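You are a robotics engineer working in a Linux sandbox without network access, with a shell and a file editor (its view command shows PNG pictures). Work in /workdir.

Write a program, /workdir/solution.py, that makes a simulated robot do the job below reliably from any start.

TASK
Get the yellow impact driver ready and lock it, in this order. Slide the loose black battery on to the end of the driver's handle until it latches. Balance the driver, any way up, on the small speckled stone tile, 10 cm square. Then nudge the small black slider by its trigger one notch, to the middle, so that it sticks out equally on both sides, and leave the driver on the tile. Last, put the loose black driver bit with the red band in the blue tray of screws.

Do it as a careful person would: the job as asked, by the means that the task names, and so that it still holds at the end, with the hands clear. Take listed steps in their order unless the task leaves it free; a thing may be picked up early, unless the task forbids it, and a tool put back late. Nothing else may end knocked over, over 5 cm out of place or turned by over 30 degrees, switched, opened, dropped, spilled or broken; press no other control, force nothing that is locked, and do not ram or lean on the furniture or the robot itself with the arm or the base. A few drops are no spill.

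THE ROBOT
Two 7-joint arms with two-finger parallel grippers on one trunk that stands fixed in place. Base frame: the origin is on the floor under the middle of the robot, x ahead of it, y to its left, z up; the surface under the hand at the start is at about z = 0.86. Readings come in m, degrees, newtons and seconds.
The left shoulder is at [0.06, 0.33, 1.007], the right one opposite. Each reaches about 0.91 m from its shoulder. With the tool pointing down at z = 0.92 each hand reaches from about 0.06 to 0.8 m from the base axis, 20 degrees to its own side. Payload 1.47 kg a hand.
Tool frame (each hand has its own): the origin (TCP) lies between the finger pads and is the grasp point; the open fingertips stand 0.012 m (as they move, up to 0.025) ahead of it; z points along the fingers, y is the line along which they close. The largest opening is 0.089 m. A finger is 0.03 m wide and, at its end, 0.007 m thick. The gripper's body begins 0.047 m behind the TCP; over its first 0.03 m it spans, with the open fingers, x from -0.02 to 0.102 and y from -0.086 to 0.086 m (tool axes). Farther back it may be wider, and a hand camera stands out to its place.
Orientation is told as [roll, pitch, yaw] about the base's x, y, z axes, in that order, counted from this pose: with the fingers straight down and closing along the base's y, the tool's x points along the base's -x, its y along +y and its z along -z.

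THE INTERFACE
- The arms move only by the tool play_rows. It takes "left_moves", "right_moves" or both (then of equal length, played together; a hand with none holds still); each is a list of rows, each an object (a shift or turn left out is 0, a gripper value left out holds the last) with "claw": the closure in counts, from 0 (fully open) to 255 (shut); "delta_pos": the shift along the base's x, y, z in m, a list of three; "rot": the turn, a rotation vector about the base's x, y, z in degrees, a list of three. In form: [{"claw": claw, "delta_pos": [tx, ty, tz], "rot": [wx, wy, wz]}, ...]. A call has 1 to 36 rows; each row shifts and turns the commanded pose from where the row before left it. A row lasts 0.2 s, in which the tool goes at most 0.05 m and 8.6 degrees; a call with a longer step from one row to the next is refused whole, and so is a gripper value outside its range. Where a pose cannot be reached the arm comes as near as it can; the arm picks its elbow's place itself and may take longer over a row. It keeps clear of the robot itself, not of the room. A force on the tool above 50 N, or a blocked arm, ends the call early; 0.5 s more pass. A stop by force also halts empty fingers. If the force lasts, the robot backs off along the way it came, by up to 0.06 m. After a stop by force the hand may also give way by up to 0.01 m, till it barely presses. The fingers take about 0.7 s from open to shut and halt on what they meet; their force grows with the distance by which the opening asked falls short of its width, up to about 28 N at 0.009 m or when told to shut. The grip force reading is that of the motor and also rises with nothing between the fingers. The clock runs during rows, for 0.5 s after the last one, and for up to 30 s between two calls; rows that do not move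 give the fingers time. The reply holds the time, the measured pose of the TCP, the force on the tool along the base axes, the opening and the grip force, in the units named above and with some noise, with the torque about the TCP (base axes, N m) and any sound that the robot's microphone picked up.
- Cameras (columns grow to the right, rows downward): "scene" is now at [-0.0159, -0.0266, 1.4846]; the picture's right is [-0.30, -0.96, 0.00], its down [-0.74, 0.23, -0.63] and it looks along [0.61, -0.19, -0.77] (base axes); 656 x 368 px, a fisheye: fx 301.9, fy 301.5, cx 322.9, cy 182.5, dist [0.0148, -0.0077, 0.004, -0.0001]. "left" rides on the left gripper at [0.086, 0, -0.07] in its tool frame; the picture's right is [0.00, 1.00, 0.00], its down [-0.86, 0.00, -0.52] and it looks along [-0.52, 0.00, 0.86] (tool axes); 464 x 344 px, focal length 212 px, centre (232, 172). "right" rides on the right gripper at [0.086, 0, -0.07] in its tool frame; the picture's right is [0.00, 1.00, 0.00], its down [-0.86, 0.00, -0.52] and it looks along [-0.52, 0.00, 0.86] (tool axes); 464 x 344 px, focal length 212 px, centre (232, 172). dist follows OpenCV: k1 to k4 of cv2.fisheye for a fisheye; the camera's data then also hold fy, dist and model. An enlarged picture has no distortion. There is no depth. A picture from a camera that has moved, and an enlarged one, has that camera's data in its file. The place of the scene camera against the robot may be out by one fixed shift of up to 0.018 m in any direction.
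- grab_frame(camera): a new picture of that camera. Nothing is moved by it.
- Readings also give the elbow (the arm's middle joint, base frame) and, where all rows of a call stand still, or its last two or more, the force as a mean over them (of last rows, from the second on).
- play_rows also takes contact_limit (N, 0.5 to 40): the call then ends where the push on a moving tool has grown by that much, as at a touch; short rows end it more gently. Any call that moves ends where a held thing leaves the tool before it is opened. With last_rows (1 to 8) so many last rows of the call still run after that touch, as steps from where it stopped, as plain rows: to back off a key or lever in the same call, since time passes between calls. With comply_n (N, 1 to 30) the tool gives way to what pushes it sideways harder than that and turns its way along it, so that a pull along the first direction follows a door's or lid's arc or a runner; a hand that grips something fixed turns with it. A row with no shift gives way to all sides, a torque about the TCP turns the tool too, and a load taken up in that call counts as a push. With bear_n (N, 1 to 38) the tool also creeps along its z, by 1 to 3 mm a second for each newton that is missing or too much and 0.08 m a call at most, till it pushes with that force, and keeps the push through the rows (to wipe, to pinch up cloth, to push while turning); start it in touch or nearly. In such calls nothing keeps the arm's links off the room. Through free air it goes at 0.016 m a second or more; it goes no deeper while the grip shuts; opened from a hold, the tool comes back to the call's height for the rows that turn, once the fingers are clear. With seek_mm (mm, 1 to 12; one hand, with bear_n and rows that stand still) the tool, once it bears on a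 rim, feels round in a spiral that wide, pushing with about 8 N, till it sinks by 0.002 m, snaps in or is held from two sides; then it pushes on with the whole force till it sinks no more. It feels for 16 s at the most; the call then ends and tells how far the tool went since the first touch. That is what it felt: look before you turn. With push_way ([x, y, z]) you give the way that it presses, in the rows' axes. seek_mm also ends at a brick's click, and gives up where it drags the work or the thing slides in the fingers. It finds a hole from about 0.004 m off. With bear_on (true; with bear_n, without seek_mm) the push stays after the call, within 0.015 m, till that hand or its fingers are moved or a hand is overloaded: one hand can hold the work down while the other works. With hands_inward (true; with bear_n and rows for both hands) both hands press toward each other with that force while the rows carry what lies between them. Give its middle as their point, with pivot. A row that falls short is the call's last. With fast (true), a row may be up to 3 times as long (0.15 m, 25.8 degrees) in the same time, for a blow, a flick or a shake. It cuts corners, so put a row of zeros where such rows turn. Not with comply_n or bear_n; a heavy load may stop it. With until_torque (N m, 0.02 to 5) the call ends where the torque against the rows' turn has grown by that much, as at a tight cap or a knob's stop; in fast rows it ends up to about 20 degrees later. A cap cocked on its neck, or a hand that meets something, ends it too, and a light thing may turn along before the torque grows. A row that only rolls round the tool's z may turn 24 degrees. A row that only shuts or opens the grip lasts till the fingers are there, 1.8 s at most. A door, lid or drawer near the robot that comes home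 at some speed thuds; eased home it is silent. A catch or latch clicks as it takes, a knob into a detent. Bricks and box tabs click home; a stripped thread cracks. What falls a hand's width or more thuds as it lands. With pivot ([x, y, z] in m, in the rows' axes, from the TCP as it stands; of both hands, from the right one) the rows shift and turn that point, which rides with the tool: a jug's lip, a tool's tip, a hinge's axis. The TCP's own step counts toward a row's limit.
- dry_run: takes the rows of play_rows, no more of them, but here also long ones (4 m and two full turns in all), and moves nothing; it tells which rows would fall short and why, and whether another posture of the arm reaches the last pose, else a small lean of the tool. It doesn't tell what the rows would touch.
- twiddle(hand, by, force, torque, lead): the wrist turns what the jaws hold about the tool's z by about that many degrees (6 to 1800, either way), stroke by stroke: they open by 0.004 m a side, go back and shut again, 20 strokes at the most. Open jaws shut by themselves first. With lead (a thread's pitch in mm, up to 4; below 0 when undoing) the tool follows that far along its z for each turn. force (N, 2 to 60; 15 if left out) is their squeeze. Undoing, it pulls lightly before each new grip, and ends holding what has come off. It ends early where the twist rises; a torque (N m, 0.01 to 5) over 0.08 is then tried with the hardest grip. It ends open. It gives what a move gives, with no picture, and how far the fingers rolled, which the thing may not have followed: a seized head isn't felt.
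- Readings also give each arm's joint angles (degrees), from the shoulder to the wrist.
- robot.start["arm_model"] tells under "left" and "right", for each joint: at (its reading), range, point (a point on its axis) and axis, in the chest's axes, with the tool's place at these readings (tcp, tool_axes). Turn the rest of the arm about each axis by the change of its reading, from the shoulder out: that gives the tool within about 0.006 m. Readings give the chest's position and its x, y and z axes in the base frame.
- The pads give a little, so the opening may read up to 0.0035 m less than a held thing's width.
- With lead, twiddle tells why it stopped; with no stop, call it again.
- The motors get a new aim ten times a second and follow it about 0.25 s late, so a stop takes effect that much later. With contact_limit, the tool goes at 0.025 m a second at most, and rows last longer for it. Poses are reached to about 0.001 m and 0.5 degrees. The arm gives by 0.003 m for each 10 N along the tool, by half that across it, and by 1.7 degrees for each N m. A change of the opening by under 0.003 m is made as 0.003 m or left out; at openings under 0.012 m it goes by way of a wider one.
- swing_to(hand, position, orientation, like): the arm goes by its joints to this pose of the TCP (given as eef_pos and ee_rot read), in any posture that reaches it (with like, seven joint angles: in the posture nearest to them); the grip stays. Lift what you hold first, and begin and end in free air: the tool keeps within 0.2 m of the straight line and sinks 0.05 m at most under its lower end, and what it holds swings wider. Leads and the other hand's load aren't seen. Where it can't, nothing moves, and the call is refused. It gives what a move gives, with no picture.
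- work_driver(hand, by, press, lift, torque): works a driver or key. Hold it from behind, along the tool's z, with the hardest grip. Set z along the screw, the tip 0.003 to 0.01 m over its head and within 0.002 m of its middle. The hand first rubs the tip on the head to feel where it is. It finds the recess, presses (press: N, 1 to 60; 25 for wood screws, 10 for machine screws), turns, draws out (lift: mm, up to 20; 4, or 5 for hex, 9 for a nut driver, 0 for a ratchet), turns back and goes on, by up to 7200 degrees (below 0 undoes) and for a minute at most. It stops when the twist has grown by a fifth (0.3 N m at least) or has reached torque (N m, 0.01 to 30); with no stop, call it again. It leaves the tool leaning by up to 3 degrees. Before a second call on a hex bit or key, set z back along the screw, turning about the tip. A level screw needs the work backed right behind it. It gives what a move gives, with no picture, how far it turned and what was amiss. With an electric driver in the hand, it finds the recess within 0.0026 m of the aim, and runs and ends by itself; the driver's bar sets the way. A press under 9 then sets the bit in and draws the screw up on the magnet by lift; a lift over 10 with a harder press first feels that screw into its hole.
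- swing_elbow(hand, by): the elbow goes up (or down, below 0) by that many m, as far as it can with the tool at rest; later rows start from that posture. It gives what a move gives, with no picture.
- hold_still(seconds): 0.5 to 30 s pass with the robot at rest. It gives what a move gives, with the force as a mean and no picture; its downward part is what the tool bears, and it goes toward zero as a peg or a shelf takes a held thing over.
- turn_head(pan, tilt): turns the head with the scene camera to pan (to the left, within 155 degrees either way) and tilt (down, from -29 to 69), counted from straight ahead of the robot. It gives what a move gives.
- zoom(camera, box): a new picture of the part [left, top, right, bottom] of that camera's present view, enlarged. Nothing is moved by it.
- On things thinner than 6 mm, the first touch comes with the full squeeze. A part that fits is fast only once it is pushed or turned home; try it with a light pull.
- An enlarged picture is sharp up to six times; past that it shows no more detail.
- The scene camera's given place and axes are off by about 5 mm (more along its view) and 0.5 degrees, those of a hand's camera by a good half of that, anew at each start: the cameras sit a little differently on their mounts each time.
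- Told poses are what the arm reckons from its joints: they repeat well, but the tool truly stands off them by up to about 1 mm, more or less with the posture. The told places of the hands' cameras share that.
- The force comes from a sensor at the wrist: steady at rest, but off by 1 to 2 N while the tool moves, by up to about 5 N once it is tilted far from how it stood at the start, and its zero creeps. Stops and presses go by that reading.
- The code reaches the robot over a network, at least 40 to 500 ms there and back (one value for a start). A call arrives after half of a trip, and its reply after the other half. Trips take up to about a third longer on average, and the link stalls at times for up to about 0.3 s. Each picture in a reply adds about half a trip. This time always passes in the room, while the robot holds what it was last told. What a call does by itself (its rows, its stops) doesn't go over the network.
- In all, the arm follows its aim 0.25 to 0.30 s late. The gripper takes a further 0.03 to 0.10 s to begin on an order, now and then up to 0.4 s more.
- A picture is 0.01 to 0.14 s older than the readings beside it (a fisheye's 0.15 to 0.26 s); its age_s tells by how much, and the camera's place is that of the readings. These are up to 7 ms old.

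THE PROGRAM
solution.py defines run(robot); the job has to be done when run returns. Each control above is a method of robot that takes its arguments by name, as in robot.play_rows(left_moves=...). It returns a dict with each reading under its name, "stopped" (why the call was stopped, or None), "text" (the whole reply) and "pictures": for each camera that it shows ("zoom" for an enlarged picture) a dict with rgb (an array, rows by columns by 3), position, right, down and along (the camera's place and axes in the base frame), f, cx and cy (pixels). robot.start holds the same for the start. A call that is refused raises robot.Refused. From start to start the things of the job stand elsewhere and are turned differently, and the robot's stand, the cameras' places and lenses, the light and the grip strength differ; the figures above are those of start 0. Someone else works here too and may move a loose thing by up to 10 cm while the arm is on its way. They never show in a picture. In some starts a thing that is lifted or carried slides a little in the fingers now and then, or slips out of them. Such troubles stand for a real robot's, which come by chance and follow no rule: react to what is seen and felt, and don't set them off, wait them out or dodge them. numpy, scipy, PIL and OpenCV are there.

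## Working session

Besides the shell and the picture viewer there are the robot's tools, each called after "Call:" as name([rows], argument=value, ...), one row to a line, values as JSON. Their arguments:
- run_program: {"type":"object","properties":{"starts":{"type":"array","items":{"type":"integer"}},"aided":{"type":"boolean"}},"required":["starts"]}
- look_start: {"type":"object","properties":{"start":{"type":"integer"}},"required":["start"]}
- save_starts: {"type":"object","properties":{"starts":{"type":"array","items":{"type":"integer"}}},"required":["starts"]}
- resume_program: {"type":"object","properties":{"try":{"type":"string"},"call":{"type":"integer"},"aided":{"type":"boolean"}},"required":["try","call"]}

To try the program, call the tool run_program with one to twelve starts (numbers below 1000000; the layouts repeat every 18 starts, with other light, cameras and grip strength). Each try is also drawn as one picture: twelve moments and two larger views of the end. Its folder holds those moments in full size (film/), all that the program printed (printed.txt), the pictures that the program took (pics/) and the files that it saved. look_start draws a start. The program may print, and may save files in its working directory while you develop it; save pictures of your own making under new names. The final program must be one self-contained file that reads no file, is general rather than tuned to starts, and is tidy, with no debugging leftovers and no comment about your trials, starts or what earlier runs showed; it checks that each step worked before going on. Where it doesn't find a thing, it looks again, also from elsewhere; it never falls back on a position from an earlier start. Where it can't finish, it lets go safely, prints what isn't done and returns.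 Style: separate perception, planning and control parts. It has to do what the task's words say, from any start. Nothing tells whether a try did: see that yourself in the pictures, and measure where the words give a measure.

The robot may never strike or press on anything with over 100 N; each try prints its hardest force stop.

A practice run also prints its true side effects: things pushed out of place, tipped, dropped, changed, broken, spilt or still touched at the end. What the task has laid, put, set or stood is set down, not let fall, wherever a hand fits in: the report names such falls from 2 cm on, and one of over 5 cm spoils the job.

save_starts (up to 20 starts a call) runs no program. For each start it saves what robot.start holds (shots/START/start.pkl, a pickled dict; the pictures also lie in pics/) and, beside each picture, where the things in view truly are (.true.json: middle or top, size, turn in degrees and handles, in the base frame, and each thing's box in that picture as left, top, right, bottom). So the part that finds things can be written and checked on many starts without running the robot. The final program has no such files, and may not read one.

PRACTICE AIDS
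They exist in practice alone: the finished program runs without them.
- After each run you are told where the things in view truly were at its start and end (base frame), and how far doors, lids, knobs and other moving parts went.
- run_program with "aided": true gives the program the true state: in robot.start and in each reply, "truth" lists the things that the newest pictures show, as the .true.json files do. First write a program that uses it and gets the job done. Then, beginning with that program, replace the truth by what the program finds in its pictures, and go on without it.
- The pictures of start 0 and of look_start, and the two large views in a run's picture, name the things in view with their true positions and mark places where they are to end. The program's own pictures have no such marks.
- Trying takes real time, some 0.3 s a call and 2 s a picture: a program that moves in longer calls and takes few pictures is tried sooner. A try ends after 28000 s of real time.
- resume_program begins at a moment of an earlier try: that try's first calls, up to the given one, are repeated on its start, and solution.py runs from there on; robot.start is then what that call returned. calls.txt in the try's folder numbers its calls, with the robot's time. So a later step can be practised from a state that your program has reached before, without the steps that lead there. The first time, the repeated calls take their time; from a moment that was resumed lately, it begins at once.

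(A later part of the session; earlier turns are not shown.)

View /workdir/dev/t.png

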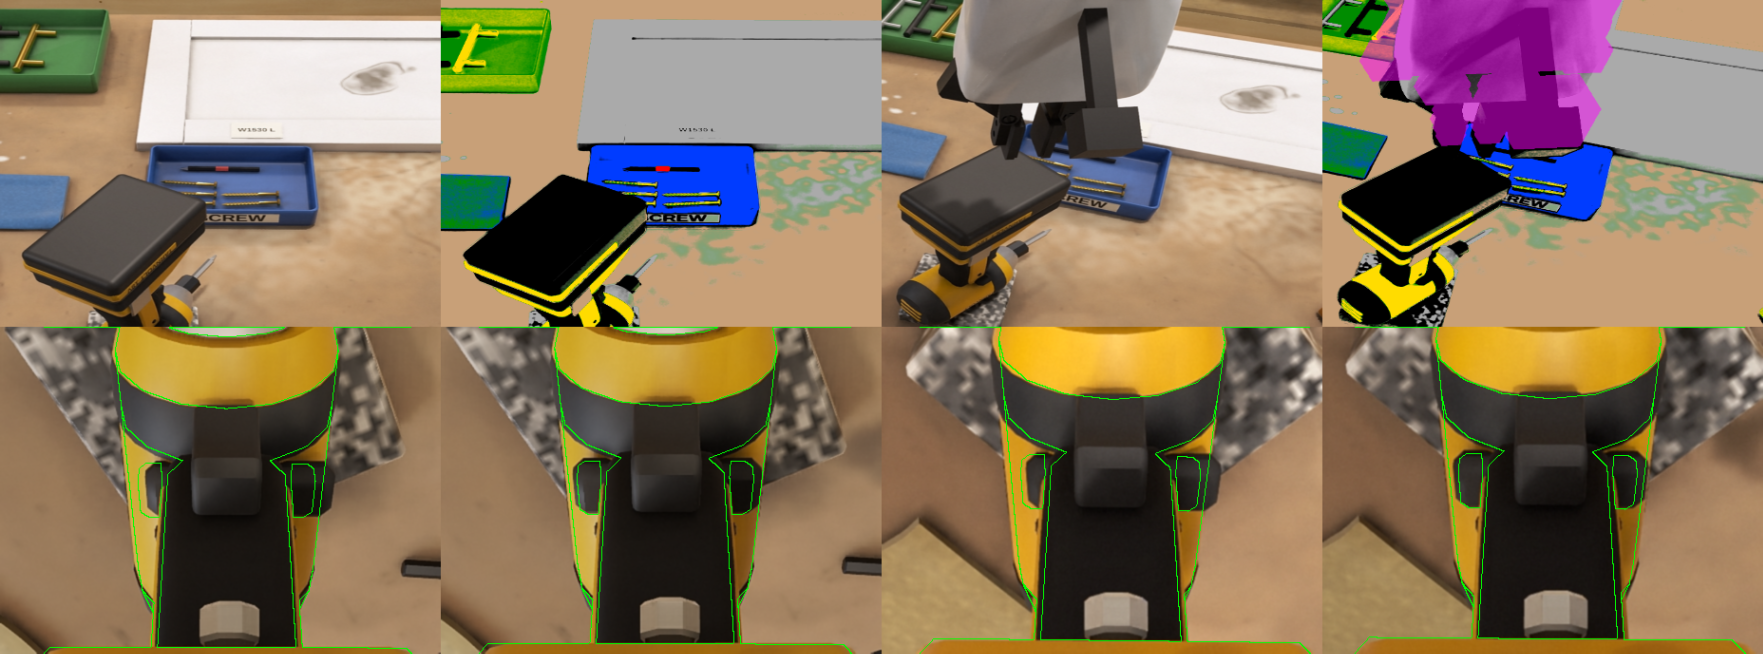

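```bash
cd /workdir; ls; wc -l src/*; cat dev/build.sh; cat src/a_geometry.py
```

```text
dev
pics
runs
shots
solution.py
src
start0
  218 src/a_geometry.py
  334 src/c_perception.py
   72 src/c_stub.py
  312 src/d_planning.py
  136 src/e_control.py
  402 src/f_job.py
   57 src/z_dev.py
 1531 total
#!/bin/bash
cd /workdir/src
case $1 in
 aided) cat a_geometry.py c_stub.py d_planning.py e_control.py f_job.py z_dev.py;;
 dev) cat a_geometry.py c_perception.py d_planning.py e_control.py f_job.py z_dev.py;;
 final) cat a_geometry.py c_perception.py d_planning.py e_control.py f_job.py;;
esac > /workdir/solution.py
cd /workdir; python -c "import ast;ast.parse(open('solution.py').read())"; wc -l solution.py
"""Fit the impact driver's battery, stand the driver on the tile, lock it, and put the loose bit away.

The file has five parts: geometry and shapes, perception, planning, control, and the job itself.
Lengths are in metres, angles in degrees and forces in newtons.
"""
from collections import namedtuple
from contextlib import suppress
from itertools import islice, product

import cv2
import numpy as np
from scipy.optimize import minimize
from scipy.spatial.transform import Rotation

# ======================================================================================================================
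# Geometry and shapes
# ======================================================================================================================

TABLE_Z = 0.86
UP = np.array([0.0, 0.0, 1.0])
TOOL_AT_ZERO = np.diag([-1.0, 1.0, -1.0])


class Setback(Exception):
    """A step did not turn out as it should."""


def wrap(angle):
    return (angle + 180.0) % 360.0 - 180.0


def bearing(vector):
    return float(np.degrees(np.arctan2(vector[1], vector[0])))


def turn(axis, angle):
    """The matrix that turns by an angle about the x, y or z axis."""
    c, s = np.cos(np.radians(angle)), np.sin(np.radians(angle))
    return np.array({"x": [[1, 0, 0], [0, c, -s], [0, s, c]],
                     "y": [[c, 0, s], [0, 1, 0], [-s, 0, c]],
                     "z": [[c, -s, 0], [s, c, 0], [0, 0, 1]]}[axis], float)


def rotation_vector(matrix):
    return Rotation.from_matrix(matrix).as_rotvec(degrees=True)


class Pose:
    """A place and three axes. Called with points in its own frame, it gives them in the outer frame."""

    def __init__(self, p=(0, 0, 0), R=np.eye(3)):
        self.p = np.array(p, float)
        self.R = np.array(R, float)

    def __call__(self, points):
        return self.p + np.asarray(points, float) @ self.R.T

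    def __mul__(self, other):
        return Pose(self(other.p), self.R @ other.R)

    def inverse(self):
        return Pose(-self.p @ self.R, self.R.T)

    def moved(self, shift):
        return Pose(self.p + shift, self.R)

    def raised(self, height):
        return self.moved(height * UP)

    def at_height(self, z):
        return self.raised(z - self.p[2])

    def backed(self, distance):
        """Drawn back along its own z."""
        return self.moved(-distance * self.R[:, 2])

    @property
    def yaw(self):
        return bearing(self.R[:, 0])


def upright(x, y, z, yaw):
    return Pose((x, y, z), turn("z", yaw))


def tool_pose(point, heading, lean):
    """A hand that points down with its camera toward the heading, then leans its wrist that way."""
    return Pose(point, turn("z", heading) @ turn("y", lean) @ turn("x", 180))


def apart(a, b):
    return float(np.linalg.norm(a.p[:2] - b.p[:2]))


# A thing is a list of convex parts, each of one colour. Its frame lies at its underside, with x toward its front.
# Its sign is the colour, height and radius of a patch that shows over its middle.
Part = namedtuple("Part", "colour corners")
Shape = namedtuple("Shape", "name sign parts")


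def oblong(back, front, half_width, z, y=0.0):
    return [(x, y + side * half_width, z) for x in (back, front) for side in (-1, 1)]


def rounded(back, front, half_width, z, corner):
    return oblong(back + corner, front - corner, half_width, z) + oblong(back, front, half_width - corner, z)


def disc(x, radius, z, y=0.0):
    angles = np.linspace(0, 2 * np.pi, 16, endpoint=False)
    return [(x, y + radius * np.cos(a), z + radius * np.sin(a)) for a in angles]


def part(colour, *sections):
    return Part(colour, np.array([corner for section in sections for corner in section], float))


def block(colour, back, front, half_width, bottom, top, y=0.0):
    return part(colour, oblong(back, front, half_width, bottom, y), oblong(back, front, half_width, top, y))


def placed(parts, pose):
    return [Part(colour, pose(corners)) for colour, corners in parts]


# The driver stands on its head. Its frame lies under the middle of the seated battery, with x toward the nose.
HEAD_AXIS_Z = 0.031
FOOT_TOP_Z = 0.176
SLIDER_MIDDLE = np.array([0.001, 0.0, 0.058])
SLIDER_HALF_LENGTH = 0.024
BATTERY_SEAT = Pose((0, 0, FOOT_TOP_Z))
BATTERY_WIDTH, BATTERY_WEIGHT, DRIVER_WEIGHT = 0.074, 4.0, 10.0
FOOT_WIDTH, HANDLE_DEPTH, BIT_THICKNESS = 0.059, 0.047, 0.0065
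TILE_HEIGHT = 0.02
TRAY_FLOOR_Z = 0.004


def head_piece(colour, *rings):
    return part(colour, *(disc(x, radius, HEAD_AXIS_Z) for x, radius in rings))


def slider_ends(offset):
    """The slider's two ends, on the driver's right and left, when it stands that far to the left of the middle."""
    x, _, z = SLIDER_MIDDLE
    return [part("black", *([(x + dx, y, z + dz) for dx, dz in product((-half, half), (-0.003, 0.003))]
                            for y, half in ((side * 0.018, 0.0065), (end - side * 0.002, 0.0065), (end, 0.005))))
            for side in (-1, 1) for end in [offset + side * SLIDER_HALF_LENGTH]]


DRIVER = Shape("driver", ("yellow", FOOT_TOP_Z, 0.03), [
    head_piece("black", (-0.066, 0.020), (-0.062, 0.027), (-0.049, 0.0305)),
    head_piece("yellow", (-0.049, 0.0305), (0.011, 0.0305)),
    head_piece("black", (0.011, 0.0305), (0.027, 0.0305)),
    head_piece("yellow", (0.027, 0.0305), (0.042, 0.026)),
    head_piece("steel", (0.042, 0.025), (0.064, 0.012)),
    head_piece("black", (0.064, 0.0095), (0.083, 0.0095)),
    head_piece("steel", (0.083, 0.003), (0.124, 0.002)),
    part("black", oblong(-0.025, 0.014, 0.008, 0.058), oblong(-0.017, 0.006, 0.016, 0.058),
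         oblong(-0.036, 0.004, 0.008, 0.148), oblong(-0.026, -0.004, 0.016, 0.148), oblong(-0.03, 0.014, 0.008, 0.1)),
    *(part("yellow", oblong(-0.015, 0.004, 0.0005, 0.058, y), oblong(-0.024, -0.004, 0.0005, 0.148, y))
      for y in (-0.017, 0.017)),
    block("black", 0.013, 0.029, 0.008, 0.066, 0.093),
    *slider_ends(0.0),
    part("yellow", oblong(-0.040, 0.010, 0.022, 0.147), oblong(-0.049, 0.041, 0.028, 0.159),
         oblong(-0.053, 0.0475, 0.0285, 0.1705), oblong(-0.035, 0.033, 0.0285, FOOT_TOP_Z)),
    block("steel", -0.043, -0.021, 0.0005, 0.149, 0.171, y=-0.031),
])
BATTERY = Shape("battery", ("black", 0.04, 0.04), [
    part("black", *(rounded(-0.052, 0.052, 0.034, z, 0.003) for z in (0.0, 0.016))),
    part("black", *(rounded(inset - 0.056, 0.056 - inset, 0.037 - inset, z, 0.0055)
                    for inset, z in ((0.001, 0.016), (0.0, 0.041), (0.003, 0.046)))),
    block("yellow", -0.057, -0.056, 0.031, 0.022, 0.029),
    *(block("yellow", -0.05, 0.008, 0.0002, 0.022, 0.029, y) for y in (-0.0372, 0.0372)),
    part("red", disc(0.052, 0.0085, 0.01), disc(0.0575, 0.0085, 0.01)),
])
FITTED = Shape("driver", ("black", FOOT_TOP_Z + 0.04, 0.04), DRIVER.parts + placed(BATTERY.parts, BATTERY_SEAT))
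TILE = Shape("tile", ("stone", TILE_HEIGHT, 0.05), [block("stone", -0.05, 0.05, 0.05, 0.0, TILE_HEIGHT)])
BIT = Shape("bit", ("red", 0.004, 0.005), [block("black", -0.04, -0.007, 0.003, 0.0, BIT_THICKNESS),
                    block("red", -0.007, 0.007, 0.0035, 0.0, BIT_THICKNESS),
                    block("black", 0.007, 0.04, 0.003, 0.0, BIT_THICKNESS)])
TRAY = Shape("tray", ("blue", 0.02, 0.065), [block("blue", -0.09, 0.09, 0.065, 0.0, TRAY_FLOOR_Z),
                      *(block("blue", x - 0.002, x + 0.002, 0.065, 0.0, 0.035) for x in (-0.088, 0.088)),
                      *(block("blue", -0.09, 0.09, 0.002, 0.0, 0.035, y) for y in (-0.063, 0.063)),
                      *(block("marked", -0.048, 0.048, 0.0, 0.003, 0.032, y) for y in (-0.0655, 0.0655))])

FULL_OPENING = 0.089
FINGER_HALF_WIDTH = 0.015


def finger_reach(opening):
    """How far the fingertips stand ahead of the TCP."""
    return 0.025 - 0.013 * (opening / FULL_OPENING) ** 3


def hand_balls(opening, load=()):
    """Balls (x, y, z, radius) in the tool's frame that cover the hand and the parts that it carries."""
    tip, half = finger_reach(opening), opening / 2
    balls = [(x, side * (half + 0.005), tip - back, 0.006)
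             for side in (-1, 1) for x in (-0.01, 0, 0.01) for back in (0.006, 0.016, 0.027, 0.04)]
    balls += [(0, side * y, tip - back, 0.013)
              for side in (-1, 1) for y, back in ((half + 0.014, 0.05), (0.55 * half + 0.049, 0.075))]
    balls += [(0, side * y, z, radius) for side in (-1, 0, 1)
              for y, z, radius in ((0.03, -0.07, 0.028), (0.024, -0.1, 0.033), (0.018, -0.135, 0.038))]
    balls += [(0, 0, z, 0.045) for z in (-0.17, -0.21, -0.25)]
    balls += [(0.092, 0, -0.08, 0.02), (0.062, 0, -0.107, 0.012), (-0.04, 0, -0.1, 0.025)]
    balls += [(*corner, 0) for piece in load for corner in piece.corners]
    return np.array(balls)


def carried(balls, pose):
    return np.column_stack([pose(balls[:, :3]), balls[:, 3]])


def hand_pose(readings, side):
    turned = Rotation.from_euler("xyz", readings[f"{side}_ee_rot"], degrees=True).as_matrix()
    return Pose(readings[f"{side}_eef_pos"], turned @ TOOL_AT_ZERO)
```

```bash
cd /workdir; cat src/c_perception.py
```

```text
# ======================================================================================================================
# Perception
# ======================================================================================================================

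# Things are found by painting their shapes into a picture and counting the pixels that have the painted colour.
COLOUR_WEIGHTS = {"nothing": 0, "black": 0.7, "yellow": 1, "red": 2, "blue": 1, "marked": 1, "stone": 1, "steel": 0.3}
COLOURS = list(COLOUR_WEIGHTS)
WEIGHTS = np.array(list(COLOUR_WEIGHTS.values()), np.float32)
TABLE_COLOUR = np.array([175.0, 140.0, 105.0])


def table_plane(z):
    """A grid of points, 2 mm apart, over the part of the table that is within reach."""
    return np.stack(np.meshgrid(np.arange(0.18, 0.76, 0.002), np.arange(-0.46, 0.46, 0.002), z), axis=-1)[:, :, 0]


def ramp(value, none, full):
    return np.clip((value - none) / (full - none), 0, 1)


def colour_shares(rgb):
    """How surely each pixel of a white-balanced picture has each colour, from 0 to 1."""
    red, green, blue = np.moveaxis(np.log(rgb + 8), -1, 0)
    redness, yellowness, warmth, bright = red - green, green - blue, red - blue, rgb.max(-1)
    plain = ramp(np.abs(redness - yellowness), 0.3, 0.18)
    grey = plain * ramp(warmth, 0.42, 0.28) * ramp(warmth, -0.3, -0.15)
    deep_blue = ramp(warmth, 0.0, -0.2) * ramp(redness - yellowness, -0.03, 0.07)
    glared_yellow = ramp(yellowness - redness, 0.1, 0.2) * ramp(yellowness, 0.25, 0.33) * ramp(bright, 185, 215)
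    dark_line = ramp(bright / (cv2.morphologyEx(bright, cv2.MORPH_CLOSE, np.ones((9, 9))) + 1), 0.75, 0.55)
    return {"table": plain * ramp(warmth, 0.3, 0.4) * ramp(warmth, 0.85, 0.7) * ramp(bright, 35, 50),
            "black": np.maximum.reduce([grey * ramp(bright, 150, 110), ramp(bright, 52, 32), plain * dark_line]),
            "yellow": np.maximum(ramp(yellowness, 0.45, 0.65) * ramp(redness, 0.62, 0.48) * ramp(bright, 45, 75),
                                 glared_yellow),
            "red": ramp(redness - np.maximum(yellowness, 0), 0.2, 0.4) * ramp(bright, 30, 50),
            "blue": deep_blue,
            "marked": np.maximum(deep_blue, 0.4),
            "stone": grey,
            "steel": grey * ramp(bright, 55, 85)}


def far_to_near(parts, eye):
    """The parts in the order in which to paint them for an eye in their frame."""
    if len(parts) < 2:
        return parts
    low = np.array([piece.corners.min(0) for piece in parts])
    high = np.array([piece.corners.max(0) for piece in parts])
    cuts = [(high[ahead, axis].max() - low[~ahead, axis].min(), axis, ahead)
            for axis in range(3) for level in (low + high)[:, axis]
            for ahead in [(low + high)[:, axis] < level] if ahead.any()]
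    _, axis, below = min(cuts, key=lambda cut: cut[0])
    sides = [[piece for piece, is_below in zip(parts, below) if is_below == side] for side in (True, False)]
    if eye[axis] < low[~below, axis].min():
        sides.reverse()
    return far_to_near(sides[0], eye) + far_to_near(sides[1], eye)


class View:
    """A picture without distortion, the camera that took it, and the evidence that it gives for each colour."""

    def __init__(self, picture, gain=1.0):
        self.rgb = cv2.GaussianBlur((picture["rgb"] * gain).astype(np.float32), (0, 0), 0.7)
        self.camera = Pose(picture["position"], np.column_stack([picture[axis] for axis in ("right", "down", "along")]))
        self.focal = picture["f"]
        self.centre = np.array([picture["cx"], picture["cy"]]) - 0.5
        self.size = np.array(self.rgb.shape[1::-1])
        self.shares = colour_shares(self.rgb)
        self.evidence = np.dstack([2 * self.shares.get(colour, 0 * self.rgb[..., 0]) - 1 for colour in COLOURS]) * WEIGHTS
        self.open = np.ones(self.rgb.shape[:2], bool)

    def pixels(self, points):
        local = (np.asarray(points) - self.camera.p) @ self.camera.R
        return self.centre + self.focal * local[..., :2] / np.maximum(local[..., 2:], 0.01)

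    def sample(self, layer, points):
        """A layer's values where a grid of points appears; zero outside the picture and where it is masked."""
        where = self.pixels(points).astype(np.float32)
        return cv2.remap((layer * self.open).astype(np.float32), where, None, cv2.INTER_LINEAR)

    def in_order(self, parts, pose):
        return far_to_near(parts, pose.inverse()(self.camera.p))

    def paint(self, parts, pose, border=0):
        """The colours' numbers in the window that the parts cover, and that window."""
        corners = self.pixels(pose(np.vstack([piece.corners for piece in parts])))
        low = np.clip(corners.min(0) - 1 - border, 0, self.size - 1).astype(int)
        high = np.clip(corners.max(0) + 2 + border, low + 1, self.size).astype(int)
        labels, first = np.zeros((high - low)[::-1], np.uint8), 0
        for piece in parts:
            points = corners[first:first + len(piece.corners)] - low
            # OpenCV also fills the pixels that an outline merely crosses, so the outline is drawn in a little.
            points -= np.clip(points - points.mean(0), -0.4, 0.4)
            outline = cv2.convexHull(np.round(16 * points).astype(np.int32))
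            cv2.fillConvexPoly(labels, outline, COLOURS.index(piece.colour), shift=4)
            first += len(piece.corners)
        return labels, np.s_[low[1]:high[1], low[0]:high[0]]

    def mask(self, parts, pose, border=3):
        """Leaves out what these parts hide."""
        ahead = [piece for piece in parts if ((pose(piece.corners) - self.camera.p) @ self.camera.R[:, 2]).min() > 0.01]
        if ahead:
            labels, window = self.paint(ahead, pose, border)
            hidden = cv2.dilate(labels, np.ones((2 * border + 1,) * 2, np.uint8)) > 0
            self.open[window][hidden] = False
            self.evidence[window][hidden] = 0

    def mask_tall(self, shape, pose):
        if shape.name in ("driver", "battery"):
            self.mask(shape.parts, pose, border=1)

    def score(self, parts, pose):
        labels, window = self.paint(parts, pose)
        return float(np.take_along_axis(self.evidence[window], labels[..., None], 2).sum())

    def match(self, shape, pose):
        """How well the shape fits, up to 1: inside by its colours, and around it by the lack of the chief one."""
        parts = self.in_order(shape.parts, pose)
        border = int(0.012 * self.focal / np.linalg.norm(pose.p - self.camera.p)) + 2
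        labels, window = self.paint(parts, pose, border)
        weights = WEIGHTS[labels] * self.open[window]
        if weights.sum() < 25:
            return -1.0
        inside = self.score(parts, pose) / weights.sum()
        around = (cv2.dilate(labels, np.ones((2 * border + 1,) * 2, np.uint8)) > 0) & (labels == 0) & self.open[window]
        chief = COLOURS[np.bincount(labels.ravel(), weights.ravel()).argmax()]
        fit = inside - (self.shares[chief][window][around].mean() if around.any() else 0)
        return fit - max(0.0, 1 - 2.5 * self.share_in_sight(parts, pose))

    def share_in_sight(self, parts, pose):
        points = np.vstack([np.vstack([piece.corners, piece.corners.mean(0)]) for piece in parts])
        return self.sample(self.open, pose(points)[None]).mean()


def white_balance(picture):
    """The gains that give the table its usual colour in this camera's pictures."""
    view = View(picture)
    table = table_plane(TABLE_Z)[80:-80:4, 35:210:4]
    rgb = np.dstack([view.sample(view.rgb[..., channel], table) for channel in range(3)])
    hue, saturation, value = cv2.cvtColor(rgb / 255, cv2.COLOR_RGB2HSV).reshape(-1, 3).T
    wooden = (hue > 8) & (hue < 45) & (saturation > 0.15) & (saturation < 0.65) & (value > 0.25)
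    return TABLE_COLOUR / np.median(rgb.reshape(-1, 3)[wooden], axis=0) if wooden.sum() > 50 else np.ones(3)


# The ways in which a pose may vary, as steps in its own frame: a shift and a rotation vector.
ALONG, ACROSS, HEIGHT = 0.008 * np.eye(6)[:3]
PITCH, YAW = np.array([0, 0, 0, 0, 3, 0]), np.array([0, 0, 0, 0, 0, 5])
ROLL_ABOUT_FOOT = np.array([0, FOOT_TOP_Z * np.radians(3), 0, 3, 0, 0])
ON_TABLE = (ALONG, ACROSS, YAW)
GOOD_MATCH, FAIR_MATCH = 0.5, 0.3


def total_score(views, parts, pose):
    """A function that rates poses near the given one."""
    ordered = [view.in_order(parts, pose) for view in views]
    return lambda trial: sum(view.score(order, trial) for view, order in zip(views, ordered))


def polish(views, parts, pose, freedom=ON_TABLE, rounds=(1.0, 0.4)):
    """The pose near the given one that fits the views best."""
    def varied(amounts):
        step = amounts @ np.array(freedom)
        return pose * Pose(step[:3], Rotation.from_rotvec(step[3:], degrees=True).as_matrix())

    score, amounts = total_score(views, parts, pose), np.zeros(len(freedom))
    for size in rounds:
        simplex = amounts + size * (np.vstack([0 * amounts, np.eye(len(freedom))]) - 0.25)
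        amounts = minimize(lambda trial: -score(varied(trial)), amounts, method="Nelder-Mead",
                           options={"initial_simplex": simplex, "xatol": 0.08 * size, "fatol": np.inf}).x
    return varied(amounts)


def sightings(view, shape, z, count=6):
    """Points at the height z over which the view shows a patch like the shape's sign."""
    colour, height, radius = shape.sign
    plane = table_plane(z + height)
    plan = view.sample(view.shares[colour], plane)
    patch = cv2.GaussianBlur(plan, (0, 0), radius / 0.004) - 0.5 * cv2.GaussianBlur(plan, (0, 0), radius / 0.0013)
    points = []
    while len(points) < count and patch.max() > 0.15:
        peak = plane[np.unravel_index(patch.argmax(), patch.shape)]
        patch[np.linalg.norm(plane - peak, axis=2) < max(1.5 * radius, 0.015)] = 0
        points.append(peak - height * UP)
    return points


def search(view, shape, z):
    """The poses that the shape may have anywhere on the table, each after how well it matches."""
    def score(pose):
        return view.score(view.in_order(shape.parts, pose), pose)

    found = []
    for point in sightings(view, shape, z):
        rough = max((upright(*point, yaw) for yaw in range(0, 360, 15)), key=score)
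        starts = [rough * upright(0, 0, 0, yaw) for yaw in (0, 90, 180, 270)]
        pose = max((polish([view], shape.parts, start, rounds=(1.0,)) for start in starts), key=score)
        found.append((view.match(shape, pose), pose))
    return found


def refine(views, shape, guess, freedom=ON_TABLE):
    """The shape's best pose within a few centimetres of the guess, after how well it matches."""
    starts = [guess.moved((x, y, 0)) for x, y in product((0, -0.012, 0.012), repeat=2)]
    starts += [Pose(point, guess.R) for view in views for point in sightings(view, shape, guess.p[2])
               if np.linalg.norm(point - guess.p) < 0.04]
    pose = polish(views, shape.parts, max(starts, key=total_score(views, shape.parts, guess)), freedom)
    return max(view.match(shape, pose) for view in views), pose


def hand_parts(opening):
    corners = np.vstack([0.62 * np.array(list(product((-1, 1), repeat=3))), np.eye(3), -np.eye(3)])
    return [Part("black", ball[:3] + (ball[3] + 0.003) * corners) for ball in hand_balls(opening)]


def slider_length(view, driver, side):
    """How far the slider's end shows from the driver's middle plane; None where no yellow shows beyond it."""
    reach = np.arange(0.0185, 0.031, 0.00005)
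    points = driver([[SLIDER_MIDDLE + (x, side * y, 0.003) for y in reach] for x in (-0.001, 0.001, 0.003)])
    yellow = view.sample(view.rgb @ (0.5, 0.5, -1), points).mean(0)
    darkest = yellow[:yellow.argmax() + 1].argmin()
    if yellow.max() - yellow[darkest] < 30:
        return None
    return reach[darkest + np.argmax(yellow[darkest:] > (yellow[darkest] + yellow.max()) / 2)]


class Eyes:
    """Takes the pictures and tells where the things are."""

    def __init__(self, robot, readings):
        self.robot, self.readings = robot, readings
        self.gains, self.overview = {}, {}
        self.mounts = {side: hand_pose(robot.start, side).inverse() * View(robot.start["pictures"][side]).camera
                       for side in ("left", "right")}
        self.slider_half = 0.0251

    def picture(self, camera, box=None):
        if box is None:
            return self.robot.grab_frame(camera=camera)["pictures"][camera]
        return self.robot.zoom(camera=camera, box=[int(edge) for edge in box])["pictures"]["zoom"]

    def view(self, camera, box=None, others=(), hands=("left", "right")):
        """A new view, without what the hands and the tall ones of the other things hide."""
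        picture = self.picture(camera, box)
        if camera not in self.gains:
            self.gains[camera] = white_balance(picture)
        view = View(picture, self.gains[camera])
        for side in hands:
            view.mask(hand_parts(self.readings[f"{side}_width"]), hand_pose(self.readings, side), border=1)
        for shape, pose in others:
            view.mask_tall(shape, pose)
        return view

    def box_around(self, camera, point, radius):
        """The part of a camera's picture that shows a ball about the point."""
        lens = self.robot.start["pictures"][camera]
        place = self.overview[camera].camera if camera == "scene" else hand_pose(self.readings, camera) * self.mounts[camera]
        x, y, z = place.inverse()(point)
        off_axis = np.hypot(x, y) + 1e-9
        spread = np.arctan2(off_axis, z) if camera == "scene" else off_axis / z
        middle = (lens["cx"], lens["cy"]) + lens["f"] * spread * np.array([x, y]) / off_axis
        size = np.array(lens["rgb"].shape[1::-1])
        half = np.minimum(lens["f"] * radius / z * size / size[1], size / 2)
        middle = np.clip(middle, half, size - half)
        return np.r_[middle - half, middle + half]

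    def look_around(self, pan=0, others=()):
        """Takes the views in which things are then searched for."""
        self.robot.turn_head(pan=pan, tilt=54)
        height, width = self.robot.start["pictures"]["scene"]["rgb"].shape[:2]
        square = ((width - height) / 2, 0, (width + height) / 2, height)
        self.overview = {camera: self.view(camera, box, others)
                         for camera, box in (("scene", square), ("left", None), ("right", None))}

    def find(self, shape, z=TABLE_Z, last=None):
        """The shape's pose, or None. A doubtful match gets a closer look; the hand cameras tell the place best."""
        for camera, view in self.overview.items():
            candidates = search(view, shape, z) + ([refine([view], shape, last)] if last else [])
            for match, pose in sorted(candidates, key=lambda item: -item[0])[:3]:
                if 0.1 < match < GOOD_MATCH:
                    closer = self.view(camera, self.box_around(camera, pose((0, 0, shape.sign[1] / 2)), 0.13))
                    match, pose = refine([closer], shape, pose)
                if match >= GOOD_MATCH:
                    match, better = refine([self.overview["left"], self.overview["right"]], shape, pose)
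                    found = better if match > FAIR_MATCH and apart(better, pose) < 0.035 else pose
                    for other_camera, other in self.overview.items():
                        other.mask_tall(shape, pose if other_camera == camera else found)
                    return found
        return None

    def look(self, camera, shape, guess, others=(), freedom=ON_TABLE):
        """The shape's pose near the guess, or None."""
        match, pose = refine([self.view(camera, others=others, hands=(camera,))], shape, guess, freedom)
        return pose if match > FAIR_MATCH else None

    def look_in_hand(self, camera, shape, guess):
        """The pose of a thing that may have slid or swung between the fingers, or None."""
        view = self.view(camera)
        pose = polish([view], shape.parts, guess, (ALONG, HEIGHT, PITCH))
        return pose if view.match(shape, pose) > 0.1 else None

    def look_at_foot(self, driver):
        """The driver's pose, or None. The battery in the left hand shows how far the camera is off to the side."""
        view = self.view("left", hands=("left",))
        held = hand_pose(self.readings, "left") * BATTERY_GRIP.inverse()
        battery = polish([view], BATTERY.parts, held, (ALONG, ACROSS, HEIGHT), rounds=(0.5, 0.2))
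        view.camera = view.camera.moved((held.p - battery.p) @ held.R[:, 1] * held.R[:, 1])
        view.mask(BATTERY.parts, battery, border=5)
        pose = polish([view], DRIVER.parts, driver, (ALONG, ACROSS, YAW, ROLL_ABOUT_FOOT))
        return pose if view.match(DRIVER, pose) > FAIR_MATCH else None

    def slider_offset(self, driver, hidden_side=0):
        """How far the slider stands to the driver's left of the middle, or None."""
        view = self.view("left", self.box_around("left", driver(SLIDER_MIDDLE), 0.045))
        driver = polish([view], DRIVER.parts, driver, (ALONG, ACROSS, HEIGHT, YAW), rounds=(0.5, 0.2))
        lengths = {side: slider_length(view, driver, side) for side in (-1, 1) if side != hidden_side}
        lengths = {side: length for side, length in lengths.items() if length is not None}
        if len(lengths) == 2 and abs(lengths[1] - lengths[-1]) < 0.003:
            self.slider_half = (lengths[1] + lengths[-1]) / 2
        if not lengths:
            return None
        side = min(lengths, key=lengths.get)
        return side * (lengths[side] - self.slider_half)

    def bare_table(self):
        """A test for points on the table: whether nothing lies there."""
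        view = self.overview["right"]
        bare = cv2.erode(cv2.medianBlur(view.shares["table"], 3), np.ones((7, 7))) > 0.15
        return lambda points: view.sample(bare, points[None] + 0.01 * UP)[0]

    def free_floor(self, tray):
        """A test for points on the tray's floor: whether no screw lies there."""
        view = self.overview["scene"]
        seen = refine([view], TRAY, tray)[1] * tray.inverse()
        return lambda points: view.sample(view.shares["blue"], seen(points)[None])[0]
```

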